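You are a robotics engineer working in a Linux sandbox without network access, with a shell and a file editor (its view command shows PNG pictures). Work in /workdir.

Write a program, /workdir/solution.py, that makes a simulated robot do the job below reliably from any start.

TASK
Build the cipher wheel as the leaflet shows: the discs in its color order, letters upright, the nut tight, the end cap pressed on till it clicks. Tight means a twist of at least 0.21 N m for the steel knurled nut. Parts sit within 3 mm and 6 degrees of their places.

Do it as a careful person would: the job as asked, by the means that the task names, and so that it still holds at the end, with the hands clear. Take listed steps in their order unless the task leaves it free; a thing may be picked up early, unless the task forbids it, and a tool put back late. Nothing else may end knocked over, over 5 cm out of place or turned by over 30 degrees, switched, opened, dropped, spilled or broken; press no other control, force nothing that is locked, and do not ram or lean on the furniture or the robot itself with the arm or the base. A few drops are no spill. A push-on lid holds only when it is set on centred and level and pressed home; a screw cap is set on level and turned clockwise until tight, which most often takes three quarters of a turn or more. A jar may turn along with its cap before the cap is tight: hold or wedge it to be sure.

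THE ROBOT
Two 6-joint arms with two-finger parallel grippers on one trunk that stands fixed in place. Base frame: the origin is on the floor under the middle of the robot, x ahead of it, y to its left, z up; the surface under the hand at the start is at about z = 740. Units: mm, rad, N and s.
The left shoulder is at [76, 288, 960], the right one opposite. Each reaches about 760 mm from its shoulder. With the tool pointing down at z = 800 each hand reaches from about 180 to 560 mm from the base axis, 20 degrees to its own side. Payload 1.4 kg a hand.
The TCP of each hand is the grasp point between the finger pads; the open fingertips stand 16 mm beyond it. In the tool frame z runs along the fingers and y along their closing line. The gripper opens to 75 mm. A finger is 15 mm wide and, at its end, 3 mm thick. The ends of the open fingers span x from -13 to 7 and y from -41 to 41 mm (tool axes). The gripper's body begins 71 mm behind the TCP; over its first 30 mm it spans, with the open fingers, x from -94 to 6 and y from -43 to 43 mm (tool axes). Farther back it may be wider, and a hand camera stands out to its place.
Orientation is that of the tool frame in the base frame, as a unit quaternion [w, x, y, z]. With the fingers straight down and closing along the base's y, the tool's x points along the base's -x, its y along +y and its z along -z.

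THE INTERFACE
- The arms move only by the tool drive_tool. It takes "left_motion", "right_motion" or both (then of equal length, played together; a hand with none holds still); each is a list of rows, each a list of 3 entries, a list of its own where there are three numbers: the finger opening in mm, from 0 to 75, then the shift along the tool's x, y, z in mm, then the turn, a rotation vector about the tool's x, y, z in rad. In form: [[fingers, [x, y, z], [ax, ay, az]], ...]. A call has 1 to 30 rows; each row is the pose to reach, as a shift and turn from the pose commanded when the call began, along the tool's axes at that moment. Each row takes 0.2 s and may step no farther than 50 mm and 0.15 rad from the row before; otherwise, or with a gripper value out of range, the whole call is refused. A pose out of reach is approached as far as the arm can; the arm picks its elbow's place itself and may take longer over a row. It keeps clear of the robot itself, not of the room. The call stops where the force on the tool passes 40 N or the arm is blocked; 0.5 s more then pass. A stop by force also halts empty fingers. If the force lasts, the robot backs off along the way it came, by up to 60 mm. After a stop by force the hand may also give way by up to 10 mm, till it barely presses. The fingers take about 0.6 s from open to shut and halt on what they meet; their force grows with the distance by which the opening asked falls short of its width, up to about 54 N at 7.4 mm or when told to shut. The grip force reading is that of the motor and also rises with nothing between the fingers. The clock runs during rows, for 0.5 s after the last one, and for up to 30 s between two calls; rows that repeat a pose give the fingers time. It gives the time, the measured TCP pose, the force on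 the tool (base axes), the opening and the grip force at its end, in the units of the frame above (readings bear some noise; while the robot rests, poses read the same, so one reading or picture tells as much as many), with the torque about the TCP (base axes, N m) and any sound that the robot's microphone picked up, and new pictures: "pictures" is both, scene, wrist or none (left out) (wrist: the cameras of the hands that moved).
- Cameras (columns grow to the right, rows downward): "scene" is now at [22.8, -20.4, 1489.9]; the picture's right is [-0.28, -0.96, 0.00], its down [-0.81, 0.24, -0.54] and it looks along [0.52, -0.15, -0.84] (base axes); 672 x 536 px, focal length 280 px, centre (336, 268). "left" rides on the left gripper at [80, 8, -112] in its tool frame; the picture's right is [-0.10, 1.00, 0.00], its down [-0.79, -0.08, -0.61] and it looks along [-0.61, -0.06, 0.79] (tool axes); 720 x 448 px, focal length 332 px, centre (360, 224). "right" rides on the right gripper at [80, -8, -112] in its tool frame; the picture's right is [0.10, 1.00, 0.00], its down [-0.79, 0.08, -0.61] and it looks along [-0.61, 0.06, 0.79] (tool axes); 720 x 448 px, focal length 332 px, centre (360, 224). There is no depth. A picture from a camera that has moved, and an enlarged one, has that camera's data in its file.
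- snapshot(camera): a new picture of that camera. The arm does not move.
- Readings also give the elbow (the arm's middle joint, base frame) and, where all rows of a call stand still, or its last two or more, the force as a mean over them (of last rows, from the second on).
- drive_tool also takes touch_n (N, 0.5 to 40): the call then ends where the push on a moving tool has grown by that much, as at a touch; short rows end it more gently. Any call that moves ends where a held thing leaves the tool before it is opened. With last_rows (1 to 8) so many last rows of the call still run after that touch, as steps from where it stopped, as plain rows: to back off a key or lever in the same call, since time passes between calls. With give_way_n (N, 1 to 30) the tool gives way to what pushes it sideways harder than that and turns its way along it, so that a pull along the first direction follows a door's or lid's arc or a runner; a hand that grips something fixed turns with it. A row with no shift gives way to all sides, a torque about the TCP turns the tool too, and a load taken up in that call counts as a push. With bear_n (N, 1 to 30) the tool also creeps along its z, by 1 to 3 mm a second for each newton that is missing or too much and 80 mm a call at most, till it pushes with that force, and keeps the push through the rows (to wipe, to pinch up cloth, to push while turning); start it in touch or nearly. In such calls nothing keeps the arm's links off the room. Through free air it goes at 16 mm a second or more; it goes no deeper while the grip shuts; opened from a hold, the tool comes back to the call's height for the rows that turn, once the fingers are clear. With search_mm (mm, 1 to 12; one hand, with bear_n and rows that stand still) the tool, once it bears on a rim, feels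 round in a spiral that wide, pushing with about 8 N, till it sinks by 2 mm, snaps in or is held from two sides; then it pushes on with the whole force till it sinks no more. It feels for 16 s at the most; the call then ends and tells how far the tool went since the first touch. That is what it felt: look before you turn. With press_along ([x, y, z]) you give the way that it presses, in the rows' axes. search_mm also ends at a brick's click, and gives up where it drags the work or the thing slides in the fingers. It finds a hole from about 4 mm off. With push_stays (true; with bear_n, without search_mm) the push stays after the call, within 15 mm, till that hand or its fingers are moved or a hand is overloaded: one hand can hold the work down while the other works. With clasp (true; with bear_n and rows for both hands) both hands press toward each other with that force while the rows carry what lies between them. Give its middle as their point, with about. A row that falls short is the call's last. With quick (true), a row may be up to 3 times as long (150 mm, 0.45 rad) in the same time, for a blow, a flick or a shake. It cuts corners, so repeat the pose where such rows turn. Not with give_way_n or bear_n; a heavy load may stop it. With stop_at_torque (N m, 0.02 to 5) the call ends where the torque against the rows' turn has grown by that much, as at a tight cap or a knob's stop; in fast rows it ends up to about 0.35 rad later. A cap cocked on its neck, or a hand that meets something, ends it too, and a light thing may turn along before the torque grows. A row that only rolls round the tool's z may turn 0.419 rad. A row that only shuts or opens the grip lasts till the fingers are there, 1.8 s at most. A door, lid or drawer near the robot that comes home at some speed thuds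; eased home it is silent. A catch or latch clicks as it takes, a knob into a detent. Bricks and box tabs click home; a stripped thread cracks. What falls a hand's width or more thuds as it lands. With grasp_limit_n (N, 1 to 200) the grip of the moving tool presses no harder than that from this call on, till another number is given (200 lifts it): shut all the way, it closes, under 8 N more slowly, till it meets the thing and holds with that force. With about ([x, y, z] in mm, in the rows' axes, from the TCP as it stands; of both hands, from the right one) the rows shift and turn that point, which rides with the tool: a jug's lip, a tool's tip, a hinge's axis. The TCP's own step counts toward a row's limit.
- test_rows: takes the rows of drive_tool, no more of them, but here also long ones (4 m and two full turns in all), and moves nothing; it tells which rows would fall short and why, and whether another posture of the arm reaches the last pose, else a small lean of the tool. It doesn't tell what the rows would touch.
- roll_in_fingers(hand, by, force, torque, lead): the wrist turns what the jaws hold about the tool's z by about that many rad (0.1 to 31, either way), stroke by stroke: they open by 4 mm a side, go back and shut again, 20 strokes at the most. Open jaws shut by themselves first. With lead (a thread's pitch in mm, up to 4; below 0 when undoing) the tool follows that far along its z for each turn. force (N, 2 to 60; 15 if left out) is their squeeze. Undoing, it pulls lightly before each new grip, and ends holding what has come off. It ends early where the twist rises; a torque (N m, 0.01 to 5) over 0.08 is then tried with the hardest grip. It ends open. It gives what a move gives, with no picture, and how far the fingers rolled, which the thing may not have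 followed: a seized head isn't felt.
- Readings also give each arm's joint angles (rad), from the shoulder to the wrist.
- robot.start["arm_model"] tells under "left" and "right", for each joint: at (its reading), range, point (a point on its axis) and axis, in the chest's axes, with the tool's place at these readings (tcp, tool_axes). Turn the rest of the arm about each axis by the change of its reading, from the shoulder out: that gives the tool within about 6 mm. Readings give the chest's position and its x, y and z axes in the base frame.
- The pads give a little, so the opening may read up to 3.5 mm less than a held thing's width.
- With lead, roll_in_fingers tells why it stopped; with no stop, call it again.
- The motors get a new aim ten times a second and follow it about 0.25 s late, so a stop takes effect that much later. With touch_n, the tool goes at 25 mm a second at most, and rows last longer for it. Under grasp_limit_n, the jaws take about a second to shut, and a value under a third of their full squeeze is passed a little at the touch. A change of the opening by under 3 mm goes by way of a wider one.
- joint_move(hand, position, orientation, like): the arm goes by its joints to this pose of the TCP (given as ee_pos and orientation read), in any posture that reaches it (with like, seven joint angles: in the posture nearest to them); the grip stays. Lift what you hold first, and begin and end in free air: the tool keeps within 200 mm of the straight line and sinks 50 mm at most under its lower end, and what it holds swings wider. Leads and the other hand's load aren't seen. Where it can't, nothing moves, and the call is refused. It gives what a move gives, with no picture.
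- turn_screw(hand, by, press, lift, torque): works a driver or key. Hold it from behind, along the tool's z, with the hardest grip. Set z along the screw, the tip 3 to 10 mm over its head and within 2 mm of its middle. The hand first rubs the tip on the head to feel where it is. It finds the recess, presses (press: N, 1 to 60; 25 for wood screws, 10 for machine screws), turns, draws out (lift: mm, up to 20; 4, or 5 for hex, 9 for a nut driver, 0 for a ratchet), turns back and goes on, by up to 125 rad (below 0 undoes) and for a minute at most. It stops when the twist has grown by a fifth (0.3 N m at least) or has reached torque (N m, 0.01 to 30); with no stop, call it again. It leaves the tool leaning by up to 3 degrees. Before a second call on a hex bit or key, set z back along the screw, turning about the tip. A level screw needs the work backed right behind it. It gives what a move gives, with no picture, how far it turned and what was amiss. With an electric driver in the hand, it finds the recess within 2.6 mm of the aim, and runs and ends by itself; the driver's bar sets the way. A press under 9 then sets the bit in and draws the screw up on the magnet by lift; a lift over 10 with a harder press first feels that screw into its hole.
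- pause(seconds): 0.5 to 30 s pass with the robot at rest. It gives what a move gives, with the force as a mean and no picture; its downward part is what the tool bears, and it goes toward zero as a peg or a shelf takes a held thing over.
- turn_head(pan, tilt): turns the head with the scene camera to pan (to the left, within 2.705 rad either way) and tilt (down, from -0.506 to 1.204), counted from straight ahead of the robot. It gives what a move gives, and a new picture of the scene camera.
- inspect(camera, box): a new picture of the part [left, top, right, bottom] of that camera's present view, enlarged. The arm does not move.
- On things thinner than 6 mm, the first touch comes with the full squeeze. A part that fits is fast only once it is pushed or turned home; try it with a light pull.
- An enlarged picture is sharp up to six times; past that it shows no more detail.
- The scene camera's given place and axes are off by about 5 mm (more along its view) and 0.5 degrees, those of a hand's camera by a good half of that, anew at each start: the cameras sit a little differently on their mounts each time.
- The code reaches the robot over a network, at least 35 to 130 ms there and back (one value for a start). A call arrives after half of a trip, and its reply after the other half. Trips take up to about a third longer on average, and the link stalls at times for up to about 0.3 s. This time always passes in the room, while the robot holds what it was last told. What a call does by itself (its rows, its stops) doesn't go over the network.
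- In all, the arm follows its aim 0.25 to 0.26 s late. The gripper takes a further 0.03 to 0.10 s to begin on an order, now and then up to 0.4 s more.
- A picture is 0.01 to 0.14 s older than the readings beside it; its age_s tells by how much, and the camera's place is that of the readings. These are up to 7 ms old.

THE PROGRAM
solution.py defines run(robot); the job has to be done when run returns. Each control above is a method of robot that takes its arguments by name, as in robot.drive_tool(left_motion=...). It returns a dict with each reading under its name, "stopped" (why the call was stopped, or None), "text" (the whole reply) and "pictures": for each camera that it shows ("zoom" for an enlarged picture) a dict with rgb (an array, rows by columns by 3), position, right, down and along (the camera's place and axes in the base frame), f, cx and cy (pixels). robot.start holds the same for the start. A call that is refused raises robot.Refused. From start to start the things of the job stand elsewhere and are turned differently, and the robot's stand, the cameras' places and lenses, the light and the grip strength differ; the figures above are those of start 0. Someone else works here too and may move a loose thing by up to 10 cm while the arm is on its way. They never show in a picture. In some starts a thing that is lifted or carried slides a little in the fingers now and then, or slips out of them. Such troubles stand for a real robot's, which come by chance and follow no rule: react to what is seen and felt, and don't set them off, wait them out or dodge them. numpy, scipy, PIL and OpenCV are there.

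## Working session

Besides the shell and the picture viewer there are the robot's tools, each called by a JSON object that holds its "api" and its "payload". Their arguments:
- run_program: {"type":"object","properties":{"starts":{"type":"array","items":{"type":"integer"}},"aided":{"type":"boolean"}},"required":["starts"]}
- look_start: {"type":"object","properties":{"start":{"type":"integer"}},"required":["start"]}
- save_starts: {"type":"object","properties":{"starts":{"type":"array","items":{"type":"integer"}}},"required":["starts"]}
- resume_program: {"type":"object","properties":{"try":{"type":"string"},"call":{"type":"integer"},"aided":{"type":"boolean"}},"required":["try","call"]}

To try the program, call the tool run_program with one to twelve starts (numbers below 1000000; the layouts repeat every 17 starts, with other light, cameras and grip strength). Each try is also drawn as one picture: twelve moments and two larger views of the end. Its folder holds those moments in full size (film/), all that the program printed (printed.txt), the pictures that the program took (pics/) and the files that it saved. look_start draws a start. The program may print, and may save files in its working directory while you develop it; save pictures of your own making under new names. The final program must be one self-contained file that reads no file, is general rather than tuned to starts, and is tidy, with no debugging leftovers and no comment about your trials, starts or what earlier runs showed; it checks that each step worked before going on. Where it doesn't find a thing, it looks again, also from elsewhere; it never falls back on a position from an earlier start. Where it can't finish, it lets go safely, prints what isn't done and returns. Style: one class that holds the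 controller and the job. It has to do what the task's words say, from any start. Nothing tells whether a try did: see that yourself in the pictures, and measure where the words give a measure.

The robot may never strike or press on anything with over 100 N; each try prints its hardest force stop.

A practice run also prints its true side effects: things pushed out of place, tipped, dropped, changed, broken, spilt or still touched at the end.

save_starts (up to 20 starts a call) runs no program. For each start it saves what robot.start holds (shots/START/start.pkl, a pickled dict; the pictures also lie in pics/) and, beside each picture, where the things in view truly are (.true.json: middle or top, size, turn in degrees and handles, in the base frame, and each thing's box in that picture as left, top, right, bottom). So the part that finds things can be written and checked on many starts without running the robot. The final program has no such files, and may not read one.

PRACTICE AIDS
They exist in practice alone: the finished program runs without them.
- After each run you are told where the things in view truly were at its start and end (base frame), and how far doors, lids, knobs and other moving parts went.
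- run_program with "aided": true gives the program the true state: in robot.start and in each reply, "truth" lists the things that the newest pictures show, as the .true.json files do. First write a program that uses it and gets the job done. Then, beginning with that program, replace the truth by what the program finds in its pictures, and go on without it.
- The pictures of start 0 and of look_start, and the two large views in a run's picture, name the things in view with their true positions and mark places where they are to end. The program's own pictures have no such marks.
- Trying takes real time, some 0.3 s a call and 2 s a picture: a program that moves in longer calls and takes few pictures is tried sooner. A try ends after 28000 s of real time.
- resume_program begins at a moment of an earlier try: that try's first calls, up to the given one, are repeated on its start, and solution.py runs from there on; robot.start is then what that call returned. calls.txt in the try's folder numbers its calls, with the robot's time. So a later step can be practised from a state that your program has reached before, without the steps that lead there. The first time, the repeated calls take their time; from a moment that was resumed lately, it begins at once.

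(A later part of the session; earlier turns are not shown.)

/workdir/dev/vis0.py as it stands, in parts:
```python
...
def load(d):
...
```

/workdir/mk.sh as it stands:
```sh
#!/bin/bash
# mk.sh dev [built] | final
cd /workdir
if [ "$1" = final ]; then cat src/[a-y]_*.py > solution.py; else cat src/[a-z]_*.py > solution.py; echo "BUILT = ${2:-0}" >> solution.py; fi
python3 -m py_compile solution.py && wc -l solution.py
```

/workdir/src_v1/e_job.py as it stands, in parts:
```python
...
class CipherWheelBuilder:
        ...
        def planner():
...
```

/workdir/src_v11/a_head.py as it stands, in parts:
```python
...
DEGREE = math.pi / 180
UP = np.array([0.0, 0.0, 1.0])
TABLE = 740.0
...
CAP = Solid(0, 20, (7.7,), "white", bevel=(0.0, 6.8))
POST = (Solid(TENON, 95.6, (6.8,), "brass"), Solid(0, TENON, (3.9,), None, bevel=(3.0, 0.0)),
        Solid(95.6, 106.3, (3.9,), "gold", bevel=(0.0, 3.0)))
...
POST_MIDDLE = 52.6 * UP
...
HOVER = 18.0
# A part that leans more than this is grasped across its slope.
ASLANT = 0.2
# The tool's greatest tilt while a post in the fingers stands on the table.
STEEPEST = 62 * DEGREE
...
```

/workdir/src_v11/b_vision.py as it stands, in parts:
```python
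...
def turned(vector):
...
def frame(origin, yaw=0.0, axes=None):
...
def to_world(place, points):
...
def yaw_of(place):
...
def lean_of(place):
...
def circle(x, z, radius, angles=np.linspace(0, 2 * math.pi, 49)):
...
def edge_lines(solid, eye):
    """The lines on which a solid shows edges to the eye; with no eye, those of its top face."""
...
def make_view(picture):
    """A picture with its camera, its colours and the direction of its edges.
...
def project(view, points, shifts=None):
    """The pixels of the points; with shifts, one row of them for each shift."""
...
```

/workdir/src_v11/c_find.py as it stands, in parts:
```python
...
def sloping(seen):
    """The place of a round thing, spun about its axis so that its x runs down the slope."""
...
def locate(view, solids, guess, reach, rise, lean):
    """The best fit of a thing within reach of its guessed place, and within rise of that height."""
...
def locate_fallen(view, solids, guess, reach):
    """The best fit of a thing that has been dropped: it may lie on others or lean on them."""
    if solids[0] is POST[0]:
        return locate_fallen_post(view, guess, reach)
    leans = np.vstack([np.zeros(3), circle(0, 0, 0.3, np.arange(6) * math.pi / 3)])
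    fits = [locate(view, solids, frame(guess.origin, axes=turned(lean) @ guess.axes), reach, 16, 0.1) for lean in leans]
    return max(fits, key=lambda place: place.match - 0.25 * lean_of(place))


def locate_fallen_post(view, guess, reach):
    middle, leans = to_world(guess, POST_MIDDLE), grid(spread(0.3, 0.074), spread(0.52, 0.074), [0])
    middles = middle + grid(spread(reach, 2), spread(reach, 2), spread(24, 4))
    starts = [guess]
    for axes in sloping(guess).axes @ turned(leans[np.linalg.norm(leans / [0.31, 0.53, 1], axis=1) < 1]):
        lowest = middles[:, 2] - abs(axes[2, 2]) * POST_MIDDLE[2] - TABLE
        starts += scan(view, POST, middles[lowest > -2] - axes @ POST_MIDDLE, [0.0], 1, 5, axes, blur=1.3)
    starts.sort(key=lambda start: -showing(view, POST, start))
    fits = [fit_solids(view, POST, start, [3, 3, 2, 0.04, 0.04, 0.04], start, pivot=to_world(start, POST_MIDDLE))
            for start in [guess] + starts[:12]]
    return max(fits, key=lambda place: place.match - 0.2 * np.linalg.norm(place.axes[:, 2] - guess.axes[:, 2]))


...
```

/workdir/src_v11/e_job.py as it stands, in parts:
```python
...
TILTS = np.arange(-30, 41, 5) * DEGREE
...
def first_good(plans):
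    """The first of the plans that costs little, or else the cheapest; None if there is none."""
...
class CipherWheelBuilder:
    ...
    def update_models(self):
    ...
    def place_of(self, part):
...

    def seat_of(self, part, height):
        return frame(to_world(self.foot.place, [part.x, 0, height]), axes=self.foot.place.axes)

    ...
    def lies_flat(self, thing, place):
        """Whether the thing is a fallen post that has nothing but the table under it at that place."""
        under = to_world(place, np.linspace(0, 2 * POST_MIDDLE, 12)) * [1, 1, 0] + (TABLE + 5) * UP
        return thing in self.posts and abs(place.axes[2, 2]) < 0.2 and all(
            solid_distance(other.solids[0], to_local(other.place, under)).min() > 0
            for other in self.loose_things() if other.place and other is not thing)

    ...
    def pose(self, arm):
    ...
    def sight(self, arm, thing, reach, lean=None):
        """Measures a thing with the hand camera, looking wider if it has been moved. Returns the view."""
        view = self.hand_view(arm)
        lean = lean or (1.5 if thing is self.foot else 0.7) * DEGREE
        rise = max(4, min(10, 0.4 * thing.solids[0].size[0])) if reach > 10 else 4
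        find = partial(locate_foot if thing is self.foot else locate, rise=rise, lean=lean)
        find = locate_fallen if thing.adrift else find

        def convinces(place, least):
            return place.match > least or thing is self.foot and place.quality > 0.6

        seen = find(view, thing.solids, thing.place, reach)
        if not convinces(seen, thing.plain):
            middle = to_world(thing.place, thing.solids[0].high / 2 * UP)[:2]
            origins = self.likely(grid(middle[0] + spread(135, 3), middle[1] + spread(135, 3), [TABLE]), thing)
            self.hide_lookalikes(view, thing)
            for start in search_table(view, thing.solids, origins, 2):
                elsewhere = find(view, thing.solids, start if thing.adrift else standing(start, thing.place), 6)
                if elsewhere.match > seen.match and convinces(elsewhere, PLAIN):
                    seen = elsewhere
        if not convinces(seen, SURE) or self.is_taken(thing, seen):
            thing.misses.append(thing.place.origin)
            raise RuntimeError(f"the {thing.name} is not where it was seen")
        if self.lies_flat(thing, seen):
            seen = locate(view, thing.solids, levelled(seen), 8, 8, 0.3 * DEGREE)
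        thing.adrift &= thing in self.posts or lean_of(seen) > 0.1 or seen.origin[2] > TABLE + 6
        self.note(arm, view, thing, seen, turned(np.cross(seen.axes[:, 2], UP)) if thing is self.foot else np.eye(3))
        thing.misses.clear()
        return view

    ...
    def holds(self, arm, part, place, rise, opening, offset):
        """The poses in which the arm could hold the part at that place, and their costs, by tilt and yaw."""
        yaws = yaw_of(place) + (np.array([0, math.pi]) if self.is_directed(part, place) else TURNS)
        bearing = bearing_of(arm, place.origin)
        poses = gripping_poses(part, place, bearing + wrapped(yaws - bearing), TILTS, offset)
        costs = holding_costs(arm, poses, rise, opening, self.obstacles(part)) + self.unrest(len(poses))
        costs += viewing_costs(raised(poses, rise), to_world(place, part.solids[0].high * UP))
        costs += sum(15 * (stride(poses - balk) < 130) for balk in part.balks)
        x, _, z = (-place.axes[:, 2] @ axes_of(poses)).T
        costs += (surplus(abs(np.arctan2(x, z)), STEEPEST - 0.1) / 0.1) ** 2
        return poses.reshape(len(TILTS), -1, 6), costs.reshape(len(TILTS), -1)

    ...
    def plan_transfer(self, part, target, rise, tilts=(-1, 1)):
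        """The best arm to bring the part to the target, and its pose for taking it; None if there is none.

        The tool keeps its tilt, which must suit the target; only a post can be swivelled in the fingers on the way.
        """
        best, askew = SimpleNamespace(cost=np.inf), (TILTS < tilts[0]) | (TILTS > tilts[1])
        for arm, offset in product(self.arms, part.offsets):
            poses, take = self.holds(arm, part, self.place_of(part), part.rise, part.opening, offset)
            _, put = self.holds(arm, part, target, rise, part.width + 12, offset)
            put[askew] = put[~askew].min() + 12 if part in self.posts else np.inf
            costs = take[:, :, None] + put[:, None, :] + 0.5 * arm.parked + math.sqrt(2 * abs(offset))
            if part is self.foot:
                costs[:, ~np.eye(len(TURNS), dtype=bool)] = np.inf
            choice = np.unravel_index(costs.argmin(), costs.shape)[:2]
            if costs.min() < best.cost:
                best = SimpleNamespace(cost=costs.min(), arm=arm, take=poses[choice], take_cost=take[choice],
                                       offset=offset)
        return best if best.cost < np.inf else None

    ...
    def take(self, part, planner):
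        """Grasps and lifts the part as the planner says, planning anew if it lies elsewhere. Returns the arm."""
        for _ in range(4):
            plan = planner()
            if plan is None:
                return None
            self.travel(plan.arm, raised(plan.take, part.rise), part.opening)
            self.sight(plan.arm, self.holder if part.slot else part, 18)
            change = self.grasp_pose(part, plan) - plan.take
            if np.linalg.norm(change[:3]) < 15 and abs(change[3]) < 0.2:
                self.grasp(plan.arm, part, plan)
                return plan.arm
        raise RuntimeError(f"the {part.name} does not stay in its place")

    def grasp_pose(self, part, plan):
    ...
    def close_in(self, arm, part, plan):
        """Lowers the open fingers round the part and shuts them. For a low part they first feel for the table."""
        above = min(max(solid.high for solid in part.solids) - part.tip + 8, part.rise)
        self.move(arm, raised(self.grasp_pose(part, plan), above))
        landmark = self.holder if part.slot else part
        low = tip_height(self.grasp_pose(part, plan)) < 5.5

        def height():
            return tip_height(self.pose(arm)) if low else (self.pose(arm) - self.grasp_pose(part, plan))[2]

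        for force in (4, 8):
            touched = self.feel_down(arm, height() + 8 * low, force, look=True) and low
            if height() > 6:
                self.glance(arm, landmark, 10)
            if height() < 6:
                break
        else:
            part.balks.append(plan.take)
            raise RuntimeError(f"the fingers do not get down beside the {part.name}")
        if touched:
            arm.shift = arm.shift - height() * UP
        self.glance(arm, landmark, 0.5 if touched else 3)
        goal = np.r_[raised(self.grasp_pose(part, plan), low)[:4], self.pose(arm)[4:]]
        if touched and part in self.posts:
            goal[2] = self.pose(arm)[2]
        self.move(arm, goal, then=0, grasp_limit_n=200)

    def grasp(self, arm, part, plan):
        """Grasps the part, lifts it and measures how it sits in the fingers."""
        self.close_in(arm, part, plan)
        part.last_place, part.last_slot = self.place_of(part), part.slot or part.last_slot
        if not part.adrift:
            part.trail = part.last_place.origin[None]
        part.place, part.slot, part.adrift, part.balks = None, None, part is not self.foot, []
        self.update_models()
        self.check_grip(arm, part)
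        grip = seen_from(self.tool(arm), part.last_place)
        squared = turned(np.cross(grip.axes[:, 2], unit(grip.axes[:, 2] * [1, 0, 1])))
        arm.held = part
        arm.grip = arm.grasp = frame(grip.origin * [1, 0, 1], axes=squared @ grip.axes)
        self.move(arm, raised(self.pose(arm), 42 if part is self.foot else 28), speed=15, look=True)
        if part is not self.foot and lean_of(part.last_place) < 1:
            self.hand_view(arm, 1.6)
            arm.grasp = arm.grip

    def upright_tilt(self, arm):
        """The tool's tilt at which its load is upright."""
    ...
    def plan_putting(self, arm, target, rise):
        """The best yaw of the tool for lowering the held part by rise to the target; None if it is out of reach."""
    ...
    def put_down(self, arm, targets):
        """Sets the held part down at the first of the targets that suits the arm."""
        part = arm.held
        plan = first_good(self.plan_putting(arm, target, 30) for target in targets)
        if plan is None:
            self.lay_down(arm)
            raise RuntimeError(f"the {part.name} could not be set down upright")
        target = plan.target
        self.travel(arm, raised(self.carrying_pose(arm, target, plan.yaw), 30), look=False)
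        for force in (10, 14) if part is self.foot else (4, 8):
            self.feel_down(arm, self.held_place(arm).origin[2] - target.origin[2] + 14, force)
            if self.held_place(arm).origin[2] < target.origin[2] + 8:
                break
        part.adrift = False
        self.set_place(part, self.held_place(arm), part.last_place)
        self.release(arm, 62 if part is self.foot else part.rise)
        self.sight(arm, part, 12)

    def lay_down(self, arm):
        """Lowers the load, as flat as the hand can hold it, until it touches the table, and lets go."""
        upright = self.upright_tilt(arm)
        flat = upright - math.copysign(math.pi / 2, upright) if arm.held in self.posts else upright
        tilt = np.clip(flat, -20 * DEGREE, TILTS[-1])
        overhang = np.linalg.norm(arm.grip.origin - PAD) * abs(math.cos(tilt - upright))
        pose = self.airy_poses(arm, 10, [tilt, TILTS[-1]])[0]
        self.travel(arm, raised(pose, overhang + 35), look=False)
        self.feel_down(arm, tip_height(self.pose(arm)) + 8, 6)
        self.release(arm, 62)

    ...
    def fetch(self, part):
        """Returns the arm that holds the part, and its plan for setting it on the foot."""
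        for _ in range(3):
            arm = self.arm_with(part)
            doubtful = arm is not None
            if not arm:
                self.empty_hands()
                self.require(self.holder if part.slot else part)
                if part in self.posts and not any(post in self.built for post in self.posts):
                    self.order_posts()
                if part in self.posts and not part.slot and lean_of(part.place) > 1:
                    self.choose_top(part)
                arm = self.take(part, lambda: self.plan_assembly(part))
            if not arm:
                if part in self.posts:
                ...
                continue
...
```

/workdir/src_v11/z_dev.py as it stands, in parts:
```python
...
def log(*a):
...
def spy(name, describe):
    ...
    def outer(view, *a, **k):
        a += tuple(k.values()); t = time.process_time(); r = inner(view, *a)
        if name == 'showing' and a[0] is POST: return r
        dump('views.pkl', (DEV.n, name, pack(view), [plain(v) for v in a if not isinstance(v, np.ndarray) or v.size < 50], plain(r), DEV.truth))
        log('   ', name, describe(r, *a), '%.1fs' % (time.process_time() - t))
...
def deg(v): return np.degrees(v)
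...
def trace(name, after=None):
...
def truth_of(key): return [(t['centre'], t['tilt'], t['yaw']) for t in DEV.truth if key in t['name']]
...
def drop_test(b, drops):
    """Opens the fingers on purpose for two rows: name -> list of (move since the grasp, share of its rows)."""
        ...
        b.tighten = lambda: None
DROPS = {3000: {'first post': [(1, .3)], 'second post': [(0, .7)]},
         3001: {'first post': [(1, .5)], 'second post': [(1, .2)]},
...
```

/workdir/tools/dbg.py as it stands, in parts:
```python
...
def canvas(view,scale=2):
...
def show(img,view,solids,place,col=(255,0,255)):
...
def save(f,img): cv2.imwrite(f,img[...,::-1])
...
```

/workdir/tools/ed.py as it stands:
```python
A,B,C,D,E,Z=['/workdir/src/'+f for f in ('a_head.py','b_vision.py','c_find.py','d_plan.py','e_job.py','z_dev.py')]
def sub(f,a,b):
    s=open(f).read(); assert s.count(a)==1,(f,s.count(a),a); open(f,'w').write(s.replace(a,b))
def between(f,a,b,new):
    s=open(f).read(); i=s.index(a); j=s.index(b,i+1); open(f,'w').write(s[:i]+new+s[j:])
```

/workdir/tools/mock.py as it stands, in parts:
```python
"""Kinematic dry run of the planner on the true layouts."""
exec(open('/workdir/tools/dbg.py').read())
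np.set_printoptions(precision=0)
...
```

View /workdir/view/p1.png

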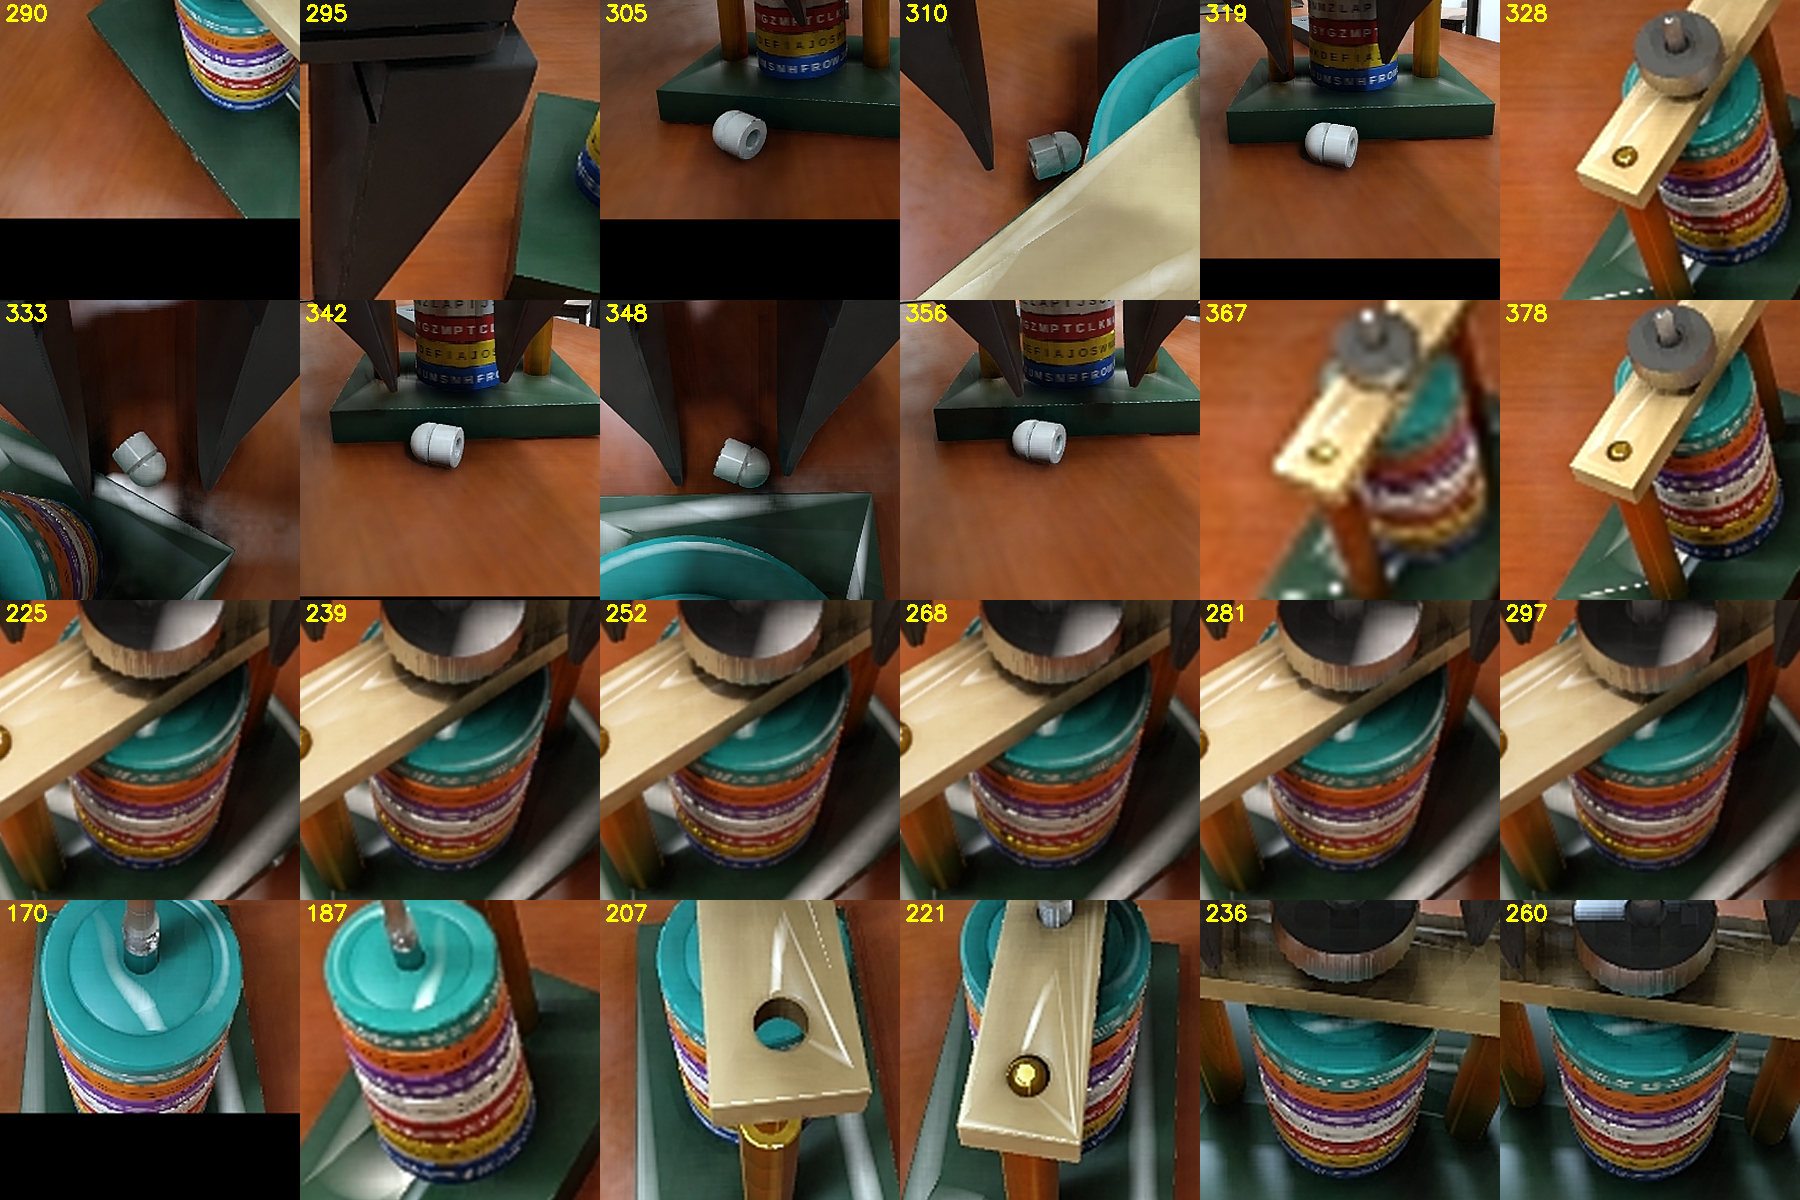

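```bash
cd /workdir && python3 - <<'EOF'
import glob, json, cv2, numpy as np
p=np.array([422,-26,763.]); c=[]
for f in sorted(glob.glob('runs/038_start204/pics/*.png')):
    n=int(f.split('/')[-1][:3]); j=json.load(open(f[:-3]+'json'))
    if 'position' not in j or n<85: continue
    q=p-j['position']; z=q@j['along']
    if z<30: continue
    u,v=j['cx']+j['f']*(q@j['right'])/z, j['cy']+j['f']*(q@j['down'])/z
    if not(10<u<710 and 10<v<440): continue
    c.append((j['f']/z*np.hypot(*q[:2])/np.linalg.norm(q),n,f,u,v,j['f']*40/z))
ims=[]
for sc,n,f,u,v,r in sorted(c)[::-1][:24:2]:
    s=150/r; im=cv2.warpAffine(cv2.imread(f),np.array([[-s,0,150+s*u],[0,-s,150+s*v]]),(300,300),flags=cv2.INTER_CUBIC); cv2.putText(im,str(n),(5,20),0,.7,(0,255,255),2); ims.append(im)
cv2.imwrite('view/p1.png',np.vstack([np.hstack(ims[i:i+6]) for i in (0,6)]))
EOF
awk '/^def (outline|along|edge_lines|unhidden|face_points|visible_edges|shown_colour|scan|fit_solids|in_sight)\(/{on=1} /^def /&&!/^def (outline|along|edge_lines|unhidden|face_points|visible_edges|shown_colour|scan|fit_solids|in_sight)\(/{on=0} on' src/b_vision.py; awk '/^def (holding_costs|viewing_costs)\(/{on=1} /^def /&&!/^def (holding_costs|viewing_costs)\(/{on=0} on' src/d_plan.py; grep -n "^TILTS\|^TURNS\|TRIES\|^SURE" src/a_head.py; grep -n "def plan_relay" -A10 src/e_job.py
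```

```text
def outline(solid, z):
    if len(solid.size) == 1:
        return [circle(solid.x, z, solid.size[0])]
    a, b = solid.size
    corners = np.array([[a, b, z], [-a, b, z], [-a, -b, z], [a, -b, z], [a, b, z]]) + [solid.x, 0, 0]
    return [corners[i:i + 2] for i in range(4)]


def along(lines, spacing):
    """Evenly spaced points on the lines, and the lines' directions there."""
    points, tangents = [], []
    for line in lines:
        run = np.r_[0, np.cumsum(np.linalg.norm(np.diff(line, axis=0), axis=1))]
        count = max(2 if len(line) == 2 else 7, round(run[-1] / spacing))
        at = (np.arange(count) + 0.5) * run[-1] / count
        before, after = (np.stack([np.interp(at + d, run, c) for c in line.T], -1) for d in (-0.2, 0.2))
        points.append((before + after) / 2)
        tangents.append(unit(after - before))
    return np.vstack(points), np.vstack(tangents)


def edge_lines(solid, eye):
    """The lines on which a solid shows edges to the eye; with no eye, those of its top face."""
    holes = [circle(solid.x + x, solid.high, radius) for x, radius in solid.holes]
    if eye is None:
        return outline(solid, solid.high - solid.bevel[1]) + holes
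    if len(solid.size) == 2:
        top, bottom = outline(solid, solid.high), outline(solid, solid.low)
        return top + bottom + holes + [np.array([a[0], b[0]]) for a, b in zip(top, bottom)]
    radius, (lower, upper) = solid.size[0], solid.bevel
    towards, distance = math.atan2(eye[1], eye[0] - solid.x), math.hypot(eye[1], eye[0] - solid.x)
    half = math.acos(min(radius / max(distance, 1e-3), 0.99))
    near, far = towards + np.linspace(-half, half, 25), towards + np.linspace(half, 2 * math.pi - half, 25)
    lines = [circle(solid.x, np.array([solid.low + lower, solid.high - upper]), radius, a) for a in near[[0, -1]]]
    for angles, z, bevel in ((near, solid.low + lower, lower), (far, solid.high - upper, upper)):
        slope = np.arctan2(radius - distance * np.cos(angles - towards), eye[2] - z)
        lines.append(circle(solid.x, z + bevel * np.sin(slope), radius - bevel + bevel * np.cos(slope), angles))
    if upper < radius / 2:
        lines.append(circle(solid.x, solid.high - upper, radius, near))
    seams = np.linspace(solid.low, solid.high, len(solid.bands) + 1)[1:-1]
    return lines + holes + [circle(solid.x, z, radius, near) for z in seams]


def unhidden(points, eye, solids):
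    rays = np.float32(points[:, None] + unit(eye - points)[:, None] * np.r_[1:12:1.5, 12:150:4][:, None])
    return np.all([solid_distance(solid, rays).min(1) > -0.25 for solid in solids], axis=0)


def face_points(solid):
    """Points of a solid that show its colour."""
    if len(solid.size) == 2:
        return grid(np.linspace(-0.85, 0.85, 6) * solid.size[0] + solid.x,
                    np.array([-0.6, 0.6]) * solid.size[1], [solid.high])
    if solid.holes:
        return circle(solid.x, solid.high, 0.62 * solid.size[0], np.arange(10) * math.pi / 5)
    return grid([solid.x], [0], np.linspace(0.7 * solid.low + 0.3 * solid.high, solid.high - 3, 6))


def in_sight(view, points):
    seen = (pixels_at(view.clear, project(view, points)) > 0) & (past_stand(view.origin, points) > 3)
    for solids, place in view.screens:
        seen &= unhidden(to_local(place, points), to_local(place, view.origin), solids)
    return seen


def visible_edges(view, solids, place, pixel_spacing):
    """Points and tangents of the edges in view, and the share of them that lies in the clear picture."""
    eye = to_local(place, view.origin)
    spacing = pixel_spacing * np.linalg.norm(eye - solids[0].high * UP) / view.focal
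    points, tangents = along([line for solid in solids for line in edge_lines(solid, eye)], spacing)
    facing = unhidden(points, eye, solids)
    keep = facing & in_sight(view, to_world(place, points))
    return points[keep], tangents[keep], keep.sum() / max(facing.sum(), 1)


def shown_colour(view, solid, place):
    """How well the solid shows its colour; below zero for a disc that plainly shows another disc's."""
    points = to_world(place, face_points(solid))
    hsv = pixels_at(view.hsv, project(view, points[in_sight(view, points)]))
    if not len(hsv):
        return 0.0
    rivals = DISC_ORDER if solid.size == DISC.size else [solid.colour]
    scores = {colour: colour_match(hsv, colour).mean() for colour in rivals}
    return max(3 * scores[solid.colour] - 2 * max(scores.values()), -0.5)


def scan(view, solids, origins, yaws, count, apart, axes=np.eye(3), blur=2.0, top_only=False, least_colour=0.0):
    """The places, among all origins and yaws, at which the solids match the picture best."""
    if not len(origins):
        return []
    grain = cv2.GaussianBlur(view.grain, (0, 0), blur) * view.clear[..., None]
    shade = (colour_match(view.hsv, solids[0].colour) * view.clear).astype(np.float32)
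    scores = np.zeros((len(yaws), len(origins)))
    for score, yaw in zip(scores, yaws):
        place = frame(origins.mean(0), axes=axes @ turned(yaw * UP))
        if top_only:
            points, tangents = along(edge_lines(solids[0], None), sum(solids[0].size) / 6)
        else:
            points, tangents, _ = visible_edges(view, solids, place, 4)
            keep = slice(None, None, len(points) // 300 + 1)
            points, tangents = points[keep], tangents[keep]
        if not len(points):
            continue
        colour = pixels_at(shade, project(view, face_points(solids[0]) @ place.axes.T, origins)).mean(1)
        likely = colour >= least_colour
        if likely.any():
            score[likely] = 0.3 * colour[likely] + edge_match(
                view, grain, points @ place.axes.T, tangents @ place.axes.T, origins[likely])
    places, best = [], scores.max(0)
    while len(places) < count and best.max() > 0:
        k = best.argmax()
        places.append(frame(origins[k], axes=axes @ turned(yaws[scores[:, k].argmax()] * UP)))
        best[np.linalg.norm(origins - origins[k], axis=1) < apart] = 0
    return places


def fit_solids(view, solids, guess, doubt, start, **options):
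    """Fits the solids coarsely, then finely. The result tells how well its edges fit, and with colours, as match."""
    place = start
    for widths in ((3, 2, 1.4), (1.4, 1, 1)):
        points, tangents, share = visible_edges(view, solids, place, 3)
        place = fit_edges(view, (points, tangents), guess, doubt, place, widths, **options)
    place.edges = place.match = 0.0
    if place.quality:
        place.edges = edge_match(view, view.grain, to_world(place, points), tangents @ place.axes.T)[0]
        colours = np.mean([shown_colour(view, solid, place) for solid in solids if solid.colour])
        place.match = place.edges * (0.4 + 0.6 * colours) * min(1, 0.3 + 1.2 * share)
    return place
def holding_costs(arm, poses, rise, opening, obstacles, tilt_counts=True):
    """What speaks against coming down by rise to each pose: the arm's limits, the tilt and things close by."""
    margin = np.minimum(reach_margin(arm, poses), reach_margin(arm, raised(poses, rise)))
    roll = wrapped(poses[:, 3] - bearing_of(arm, poses[:, :3].mean(0)))
    costs = 3 * shortfall(margin, 25) + 0.3 * roll ** 2
    costs += tilt_counts * (poses[:, 4] / np.where(poses[:, 4] < 0, 0.12, 0.35)) ** 2
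    possible = margin > 3
    if possible.any():
        room = np.min([clearance(raised(poses[possible], z), obstacles, opening) for z in (0, rise / 2, rise)], axis=0)
        costs[possible] += 10 * shortfall(room, 12) + 20 * shortfall(room, 4)
    return np.where(possible, costs, np.inf)


def viewing_costs(poses, point):
    """What speaks against looking at the point from each pose: the robot's stand may be in the way."""
    margin = past_stand(poses[:, :3] + axes_of(poses) @ CAMERA, point)
    return np.where(margin > 4, 10 * shortfall(margin, 22), np.inf)


521:    def plan_relay(self, part, site):
522-        targets = self.free_places(part, self.nearer_arm(part.place.origin), site)
523-        return first_good(self.plan_transfer(part, target, part.rise) for target in targets)
524-
525-    def plan_assembly(self, part):
526-        """The plan for taking the part straight to the foot; None if it is better moved to a handier place first."""
527-        plan = self.plan_transfer(part, self.seat_of(part, part.lowest), part.fall, (-11 * DEGREE, part.tilt))
528-        detour = plan and plan.take_cost > 12 and part not in self.posts and self.plan_relay(part, self.foot.place)
529-        return None if detour and detour.cost + 5 < plan.take_cost else plan
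530-
531-    def free_places(self, part, carrier, site):
```

View /workdir/view/p1.png

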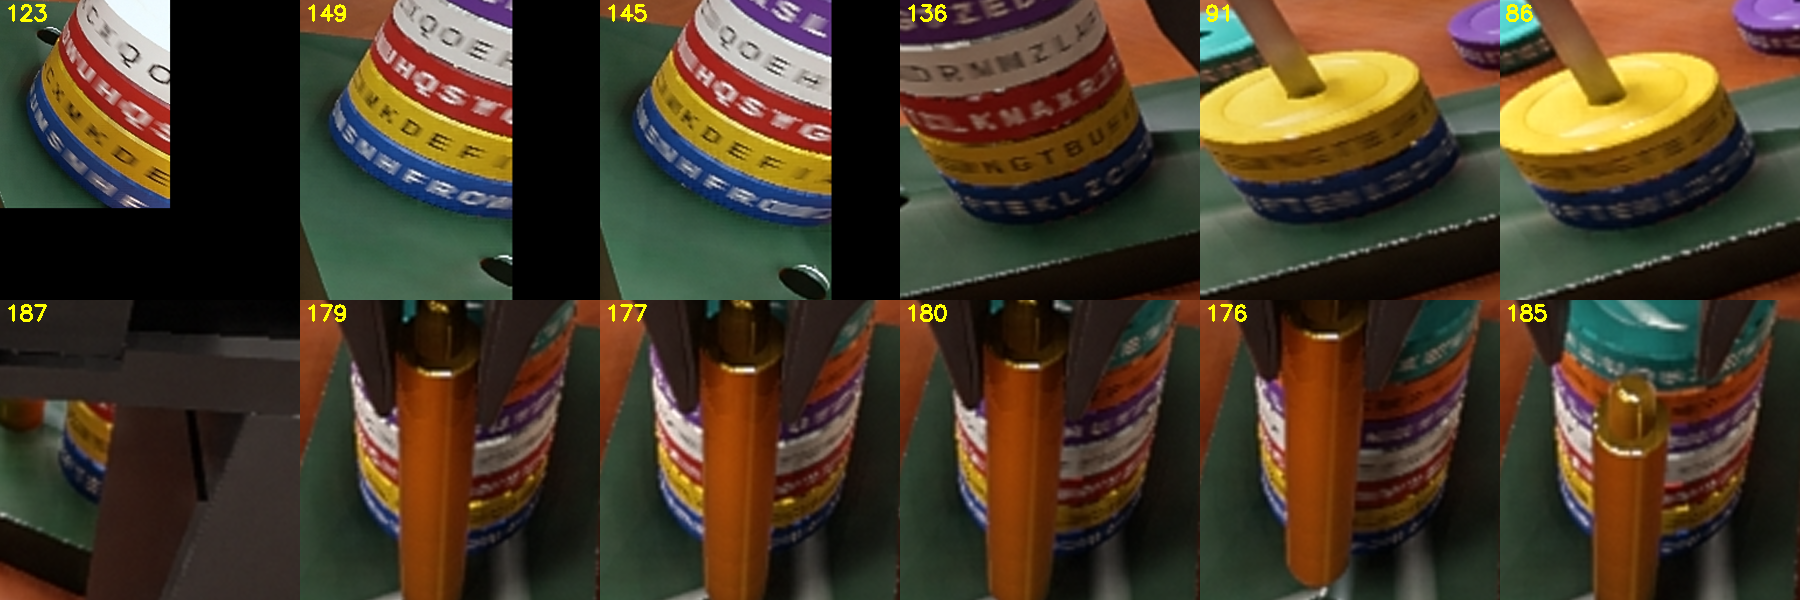

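```bash
cd /workdir && python3 - <<'EOF'
exec(open('tools/ed.py').read())
sub(B,'''    radius, (lower, upper) = solid.size[0], solid.bevel
    towards,''','''    if eye[2] < (solid.low + solid.high) / 2:
        upturned = solid._replace(low=-solid.high, high=-solid.low, holes=(), bevel=solid.bevel[::-1])
        return [line * [1, 1, -1] for line in edge_lines(upturned, eye * [1, 1, -1])]
    radius, (lower, upper) = solid.size[0], solid.bevel
    towards,''')
sub(C,'''        return locate_fallen_post(view, guess, reach)
''','''        return locate_fallen_post(view, guess, reach)
    if solids[0] is CAP:
        return locate_fallen_cap(view, guess, reach)
''')
sub(C,'''def locate_fallen_post(view''','''def locate_fallen_cap(view, guess, reach):
    """The cap stands or lies on its side. End on, it looks alike either way round, so then the guess decides."""
    middle, directions = CAP.high / 2 * UP, np.arange(18) * math.pi / 9
    starts = [sloping(frame(to_world(guess, middle) - axes @ middle, axes=axes))
              for axes in (np.eye(3), *turned(circle(0, 0, math.pi / 2, directions)))]
    fits = [locate(view, [CAP], start, reach, 8, 0.3 * DEGREE) for start in starts]
    return max(fits, key=lambda place: place.match + 0.03 * lean_of(guess) * place.axes[:, 2] @ guess.axes[:, 2])


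def locate_fallen_post(view''')
EOF
./mk.sh dev; cat tools/dbg.py | cut -c1-220; awk '/^def (hide_hand|make_view)\(/{on=1} /^def /&&!/^def (hide_hand|make_view)\(/{on=0} on' src/b_vision.py src/c_find.py; grep -n "^TILTS\|^TURNS\|^TRIES\|SURE.*=" src/*.py
```

```text
2144 solution.py
import sys,pickle,glob,json,time,numpy as np,cv2,math
np.set_printoptions(precision=2,suppress=True,linewidth=170)
for f in sorted(glob.glob('/workdir/src/[a-y]_*.py')): exec(compile(open(f).read(),f,'exec'))
def load(d):
    out=[]
    with open(d+'/log.pkl','rb') as f:
        while True:
            try: out.append(pickle.load(f))
            except EOFError: return out
def canvas(view,scale=2):
    im=(view.rgb*255).astype(np.uint8)
    return cv2.resize(im,None,fx=scale,fy=scale,interpolation=cv2.INTER_CUBIC)
def dots(img,view,P,col=(255,0,255),r=12):
    scale=img.shape[0]/view.rgb.shape[0]
    for u in (project(view,P)+.5)*scale-.5:
        if abs(u).max()<1e4: cv2.circle(img,(int(u[0]*16),int(u[1]*16)),r,col,-1,cv2.LINE_AA,4)
def show(img,view,solids,place,col=(255,0,255)):
    dots(img,view,to_world(place,visible_edges(view,solids,place,3)[0]),col)
def save(f,img): cv2.imwrite(f,img[...,::-1])
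def qm(q): return Rotation.from_quat([q[1],q[2],q[3],q[0]]).as_matrix()
def unplain(x):
    if isinstance(x,tuple) and len(x)==2 and x[0]=='Solid': return Solid(*x[1])
    if isinstance(x,list): return [unplain(v) for v in x]
    return x
def loadviews(d):
    out=[]
    with open(d+'/views.pkl','rb') as f:
        while True:
            try: n,name,v,a,r,truth=pickle.load(f)
            except EOFError: return out
            out.append(SimpleNamespace(n=n,name=name,v=v,args=unplain(a),result=r,truth=truth,dir=d))
def mkview(e):
    v=e.v; rgb=cv2.imread(e.dir+'/views/'+v['file'])[...,::-1]
    view=make_view(dict(rgb=rgb,right=v['axes'][:,0],down=v['axes'][:,1],along=v['axes'][:,2],position=v['origin'],f=v['focal'],cx=v['centre'][0]+.5,cy=v['centre'][1]+.5))
    view.clear=np.unpackbits(v['clear'])[:view.clear.size].reshape(view.clear.shape).copy()
    view.screens=[(unplain(a),b) for a,b in v.get('screens',[])]
    return view
def make_view(picture):
    """A picture with its camera, its colours and the direction of its edges.

    clear marks the pixels that can be used; screens lists (solids, place) of things that may hide others.
    """
    left, _, right = np.linalg.svd(np.array([picture["right"], picture["down"], picture["along"]], float).T)
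    rgb = np.asarray(picture["rgb"], np.float32) / 255
    lab = cv2.GaussianBlur(cv2.cvtColor(rgb, cv2.COLOR_RGB2Lab), (0, 0), 0.7)
    gx, gy = cv2.Sobel(lab, cv2.CV_32F, 1, 0) / 8, cv2.Sobel(lab, cv2.CV_32F, 0, 1) / 8
    xx, yy, xy = (gx * gx).sum(2), (gy * gy).sum(2), (gx * gy).sum(2)
    contrast = np.sqrt(xx + yy) + 1e-3
    grain = np.dstack([xx - yy, 2 * xy]) / (contrast * (contrast + 2.5))[..., None]
    return SimpleNamespace(
        origin=np.array(picture["position"], float), axes=left @ right, focal=picture["f"],
        centre=np.array([picture["cx"], picture["cy"]]) - 0.5, rgb=rgb, lab=lab, contrast=contrast,
        hsv=cv2.cvtColor(cv2.GaussianBlur(rgb, (0, 0), 1.0), cv2.COLOR_RGB2HSV), grain=grain,
        clear=np.pad(np.ones(np.subtract(contrast.shape, 4), np.uint8), 2), screens=[])


def hide_hand(view, tool, half_gap, front_only=False):
    """Marks the pixels that the hand covers; with front_only, those in front of what it holds."""
    pieces = [[(6, 0, 16), (6, 2.5, 16), (6, 8, -14), (6, 0, -14)],
              [(6, 0, -14), (6, 8, -14), (6, 24, -47), (6, 24, -66), (6, 0, -66)]]
    if not front_only:
        pieces[0] += [(-8, 0, 16), (-28, 0, -14)]
        pieces[1] += [(-28, 0, -14), (-70, 0, -66)]
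    for sign in (-1, 1):
        for piece in pieces:
            paint_hull(view.clear, view, to_world(tool, np.add(piece, [0, half_gap, 0]) * [1, sign, 1]), 0, 2)
    paint_hull(view.clear, view, to_world(tool, grid([-94, 8], [-60, 60], [-62, -100])), 0)


src/e_job.py:5:TILTS = np.arange(-30, 41, 5) * DEGREE
src/e_job.py:7:TURNS = np.arange(-180, 180, 10) * DEGREE
src/e_job.py:11:SURE, SEATED, PLAIN = 0.22, 0.25, 0.33
src/e_job.py:14:TRIES = 7
```

```bash
cd /workdir && cat > tools/capbench.py <<'EOF'
exec(open('/workdir/tools/dbg.py').read())
d=sys.argv[1]; p=np.array(list(map(float,sys.argv[2:5]))); a,b=int(sys.argv[5]),int(sys.argv[6]); ims=[]
for f in sorted(glob.glob(f'/workdir/runs/{d}/pics/*[tf].png')):
    n=int(f.split('/')[-1][:3])
    if not a<=n<=b: continue
    j=json.load(open(f[:-3]+'json')); j['rgb']=cv2.imread(f)[...,::-1]; view=make_view(j)
    u=project(view,p[None])[0]
    if not(20<u[0]<700 and 20<u[1]<430) or np.linalg.norm(view.origin-p)>330: continue
    t0=time.time(); r=locate_fallen_cap(view,frame(p-8*UP,axes=np.eye(3)),18); up=locate(view,[CAP],frame(p-8*UP,axes=np.eye(3)),18,8,.005)
    print(n,'m %.2f (upright %.2f)'%(r.match,up.match),'lean %3.0f dir %4.0f'%(math.degrees(lean_of(r)),math.degrees(yaw_of(sloping(r)))),to_world(r,10*UP)-p,'%.1fs'%(time.time()-t0))
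    im=canvas(view,4); show(im,view,[CAP],r); u=(project(view,to_world(r,10*UP)[None])[0]+.5)*4
    c=cv2.warpAffine(im,np.array([[-1,0,150+u[0]],[0,-1,150+u[1]]]),(300,300)); cv2.putText(c,str(n),(5,20),0,.7,(0,255,255),2); ims.append(c)
ims=ims[:18]
while len(ims)%6: ims.append(ims[0]*0)
save('/workdir/view/p1.png',np.vstack([np.hstack(ims[i:i+6]) for i in range(0,len(ims),6)]))
EOF
python3 tools/capbench.py 038_start207 510 196 748 300 380
```

```text
305 m 0.69 (upright 0.38) lean  90 dir  -53 [  4.49 -10.33   3.64] 0.8s
307 m 0.39 (upright 0.38) lean   0 dir  109 [-2.01  1.96  2.27] 0.8s
309 m 0.62 (upright 0.38) lean  90 dir  -51 [-0.67 -1.43  0.32] 0.7s
310 m 0.61 (upright 0.27) lean  90 dir  -54 [-1.01 -2.38  1.79] 0.8s
318 m 0.69 (upright 0.34) lean  90 dir  -51 [ 1.55 -7.67  0.5 ] 0.8s
319 m 0.67 (upright 0.36) lean  90 dir  -51 [ 4.29 -9.64  0.59] 0.7s
321 m 0.61 (upright 0.28) lean  90 dir   53 [ -2.47 -13.79  -3.93] 0.8s
322 m 0.61 (upright 0.30) lean  90 dir  -51 [  3.6  -10.35   1.17] 0.8s
330 m 0.72 (upright 0.25) lean  90 dir  -51 [-3.11 -6.57  0.59] 0.8s
331 m 0.63 (upright 0.24) lean  90 dir  -52 [-2.29 -6.32  4.01] 0.7s
333 m 0.69 (upright 0.31) lean  90 dir  -52 [-3.37 -5.81  4.49] 0.7s
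334 m 0.72 (upright 0.31) lean  90 dir  -52 [-3.34 -5.88  3.76] 0.7s
342 m 0.69 (upright 0.33) lean  90 dir  -51 [ 2.86 -7.58  1.03] 0.8s
344 m 0.69 (upright 0.35) lean  90 dir  -52 [-2.67 -5.88  4.38] 0.8s
345 m 0.72 (upright 0.34) lean  90 dir  -52 [-4.13 -3.58  4.58] 0.7s
347 m 0.62 (upright 0.39) lean  90 dir  -52 [-6.05 -3.66  3.61] 0.8s
348 m 0.58 (upright 0.36) lean  90 dir  -53 [-6.22 -4.57  4.53] 0.8s
356 m 0.68 (upright 0.27) lean  90 dir  -51 [ 1.56 -9.41  1.2 ] 0.8s
358 m 0.68 (upright 0.45) lean  90 dir  -54 [-2.   -5.55  1.11] 0.7s
360 m 0.65 (upright 0.39) lean  90 dir  -54 [ 6.88 -4.04  1.68] 0.9s
363 m 0.30 (upright 0.26) lean  90 dir -173 [-17.87  -6.37   4.03] 0.8s
371 m 0.48 (upright 0.22) lean  90 dir  -52 [11.57 -4.53  0.69] 0.7s
```

View /workdir/view/p1.png

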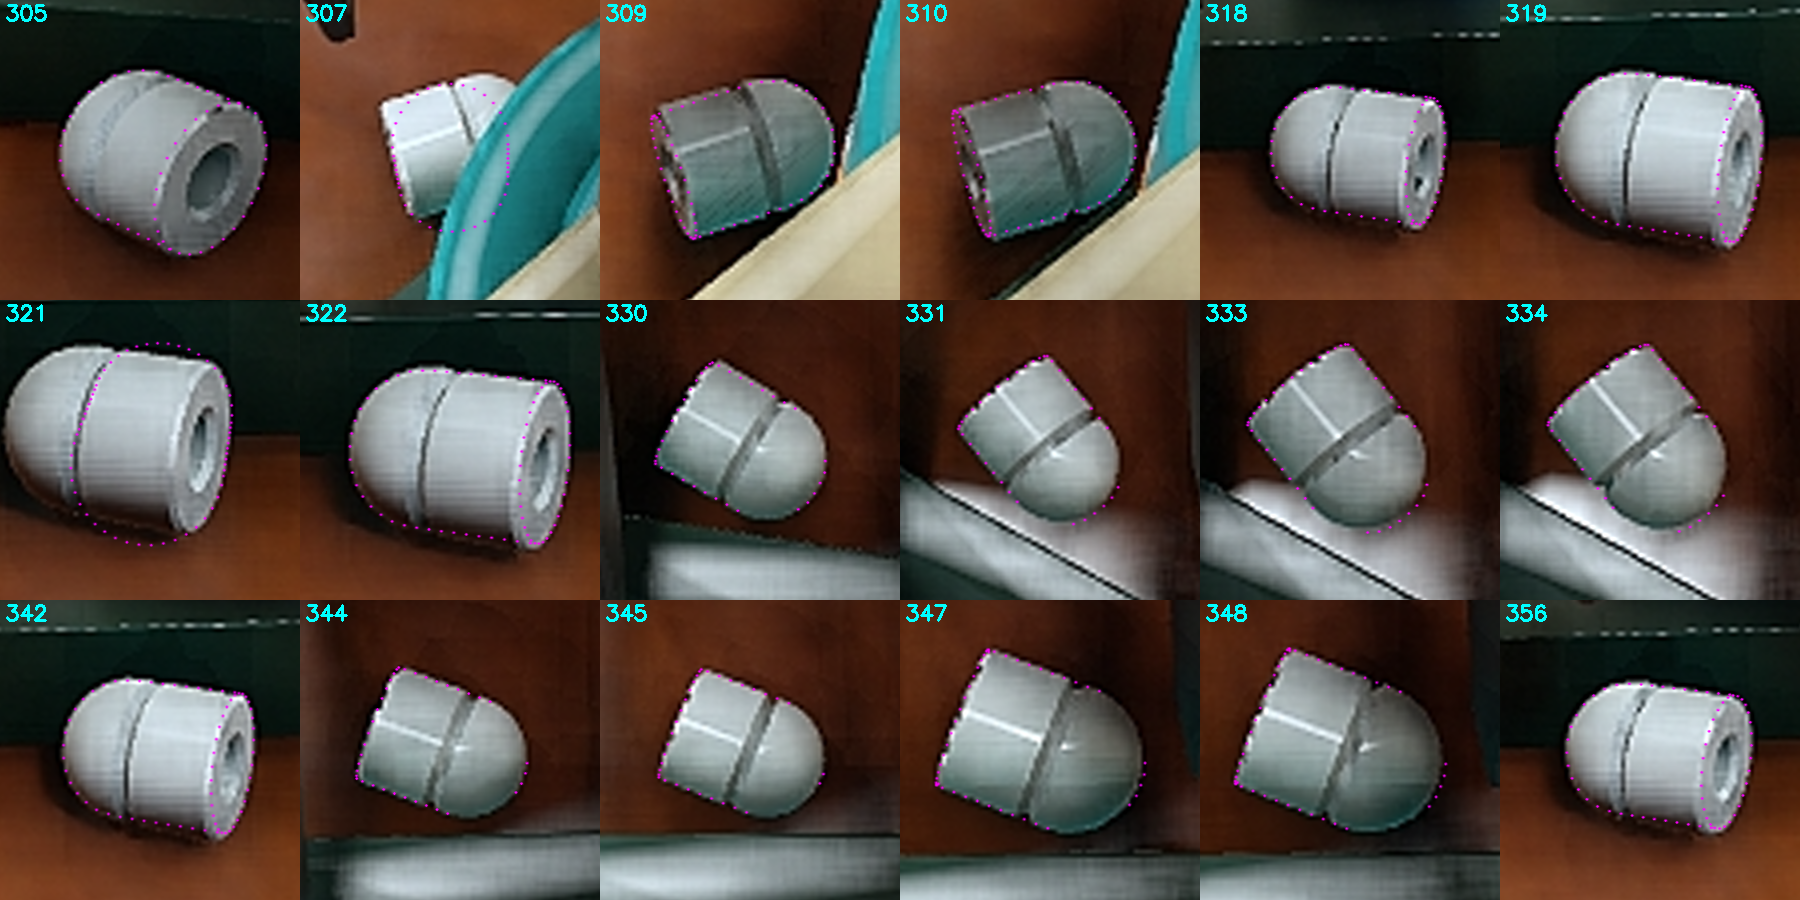

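```bash
cd /workdir && python3 - <<'EOF'
exec(open('tools/ed.py').read())
sub(A,'''# A part that leans more than this is grasped across its slope.
ASLANT = 0.2
''','''# A part that leans more than the first is grasped across its slope; past the second, it is on its side.
ASLANT, TOPPLED = 0.2, 1.0
''')
sub(E,'''        """Whether the thing is a fallen post that has nothing but the table under it at that place."""
        under = to_world(place, np.linspace(0, 2 * POST_MIDDLE, 12)) * [1, 1, 0] + (TABLE + 5) * UP
        return thing in self.posts and abs(place.axes[2, 2]) < 0.2 and all(
''','''        """Whether at that place the thing is on its side, with nothing but the table under it."""
        axis = np.linspace(0, max(solid.high for solid in thing.solids) * UP, 12)
        under = to_world(place, axis) * [1, 1, 0] + (TABLE + 5) * UP
        return abs(place.axes[2, 2]) < ASLANT and all(
''')
sub(E,'''        if self.lies_flat(thing, seen):
''','''        if thing in self.posts and self.lies_flat(thing, seen):
''')
sub(E,'''STEEPEST - 0.1) / 0.1) ** 2''','''STEEPEST - 0.1) / 0.06) ** 2''')
sub(E,'''        The tool keeps its tilt, which must suit the target; only a post can be swivelled in the fingers on the way.
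''','''        The tool's tilt must suit the target too, unless the part is swivelled in the fingers or stood up on the way.
''')
sub(E,'''            put[askew] = put[~askew].min() + 12 if part in self.posts else np.inf
''','''            put[askew] = put[~askew].min() + 12 if part in self.posts else np.inf
            if self.is_toppled(part):
                put[:] = put.min()
''')
sub(E,'''    def seat_of(self, part, height):''','''    def is_toppled(self, part):
        return lean_of(self.place_of(part)) > TOPPLED

    def seat_of(self, part, height):''')
sub(E,'''            plan = planner()
            if plan is None:''','''            plan, axis = planner(), self.place_of(part).axes[:, 2]
            if plan is None:''')
sub(E,'''            change = self.grasp_pose(part, plan) - plan.take
            if np.linalg.norm(change[:3]) < 15 and abs(change[3]) < 0.2:
''','''            change = self.grasp_pose(part, plan) - plan.take
            if np.linalg.norm(change[:3]) < 15 and abs(change[3]) < 0.2 and self.place_of(part).axes[:, 2] @ axis > 0.8:
''')
sub(E,'''if touched and part in self.posts:''','''if touched and self.is_toppled(part):''')
sub(E,'''lean_of(part.last_place) < 1:''','''lean_of(part.last_place) < TOPPLED:''')
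sub(E,'''if part in self.posts and not part.slot and lean_of(part.place) > 1:''','''if part in self.posts and self.is_toppled(part):''')
sub(E,'''        """Sets the held part down at the first of the targets that suits the arm."""
        part = arm.held
        plan = first_good(self.plan_putting(arm, target, 30) for target in targets)
        if plan is None:
            self.lay_down(arm)
            raise RuntimeError(f"the {part.name} could not be set down upright")
''','''        """Sets the held part down upright at the first of the targets that suits the arm."""
        part, clears_table = arm.held, TILTS[0] - 0.1 < self.upright_tilt(arm) < TILTS[-1] + 0.1
        plan = clears_table and first_good(self.plan_putting(arm, target, 30) for target in targets)
        if not plan:
            self.lay_down(arm)
            raise RuntimeError(f"the {part.name} has to be grasped anew")
''')
sub(E,'''        """Lowers the load, as flat as the hand can hold it, until it touches the table, and lets go."""''','''        """Lowers the load until it touches the table, and lets go: a post as flat as can be, all else as upright."""''')
sub(E,'''np.clip(flat, -20 * DEGREE, TILTS[-1])''','''np.clip(flat, TILTS[0], TILTS[-1])''')
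sub(Z,'''DROPS = {''','''    if 4000 <= start < 5000:
        drop_test(b, {'end cap': [(1, [.25, .4, .55, .7][start % 4])]})
        b.discs = []; b.update_models()
        inner = b.add; b.add = lambda part: inner(part) if part is b.cap else None
        b.tighten = lambda: None
spy('locate_fallen_cap', lambda r, g, *a: 'm %.2f at %s lean %.0f dir %.0f true %s' % (r.match, to_world(r, 10 * UP), deg(lean_of(r)), deg(yaw_of(sloping(r))), truth_of('end cap')))
trace('release', lambda s, r, arm, *a: log('    cap', truth_of('end cap'), 'upright at %.0f tool %.0f' % (deg(s.upright_tilt(arm)), deg(s.pose(arm)[4]))) if s.cap.adrift else None)
DROPS = {''')
sub(Z,'''        if name == 'showing' and a[0] is POST: return r
''','''        if name == 'showing' and a[0] is POST or name == 'locate' and a[0][0] is CAP and a[3] == 8: return r
''')
EOF
./mk.sh final && python3 tools/lint.py; ./mk.sh dev
```

```text
2008 solution.py
unused const []
undefined set()
no attr set()
2157 solution.py
```

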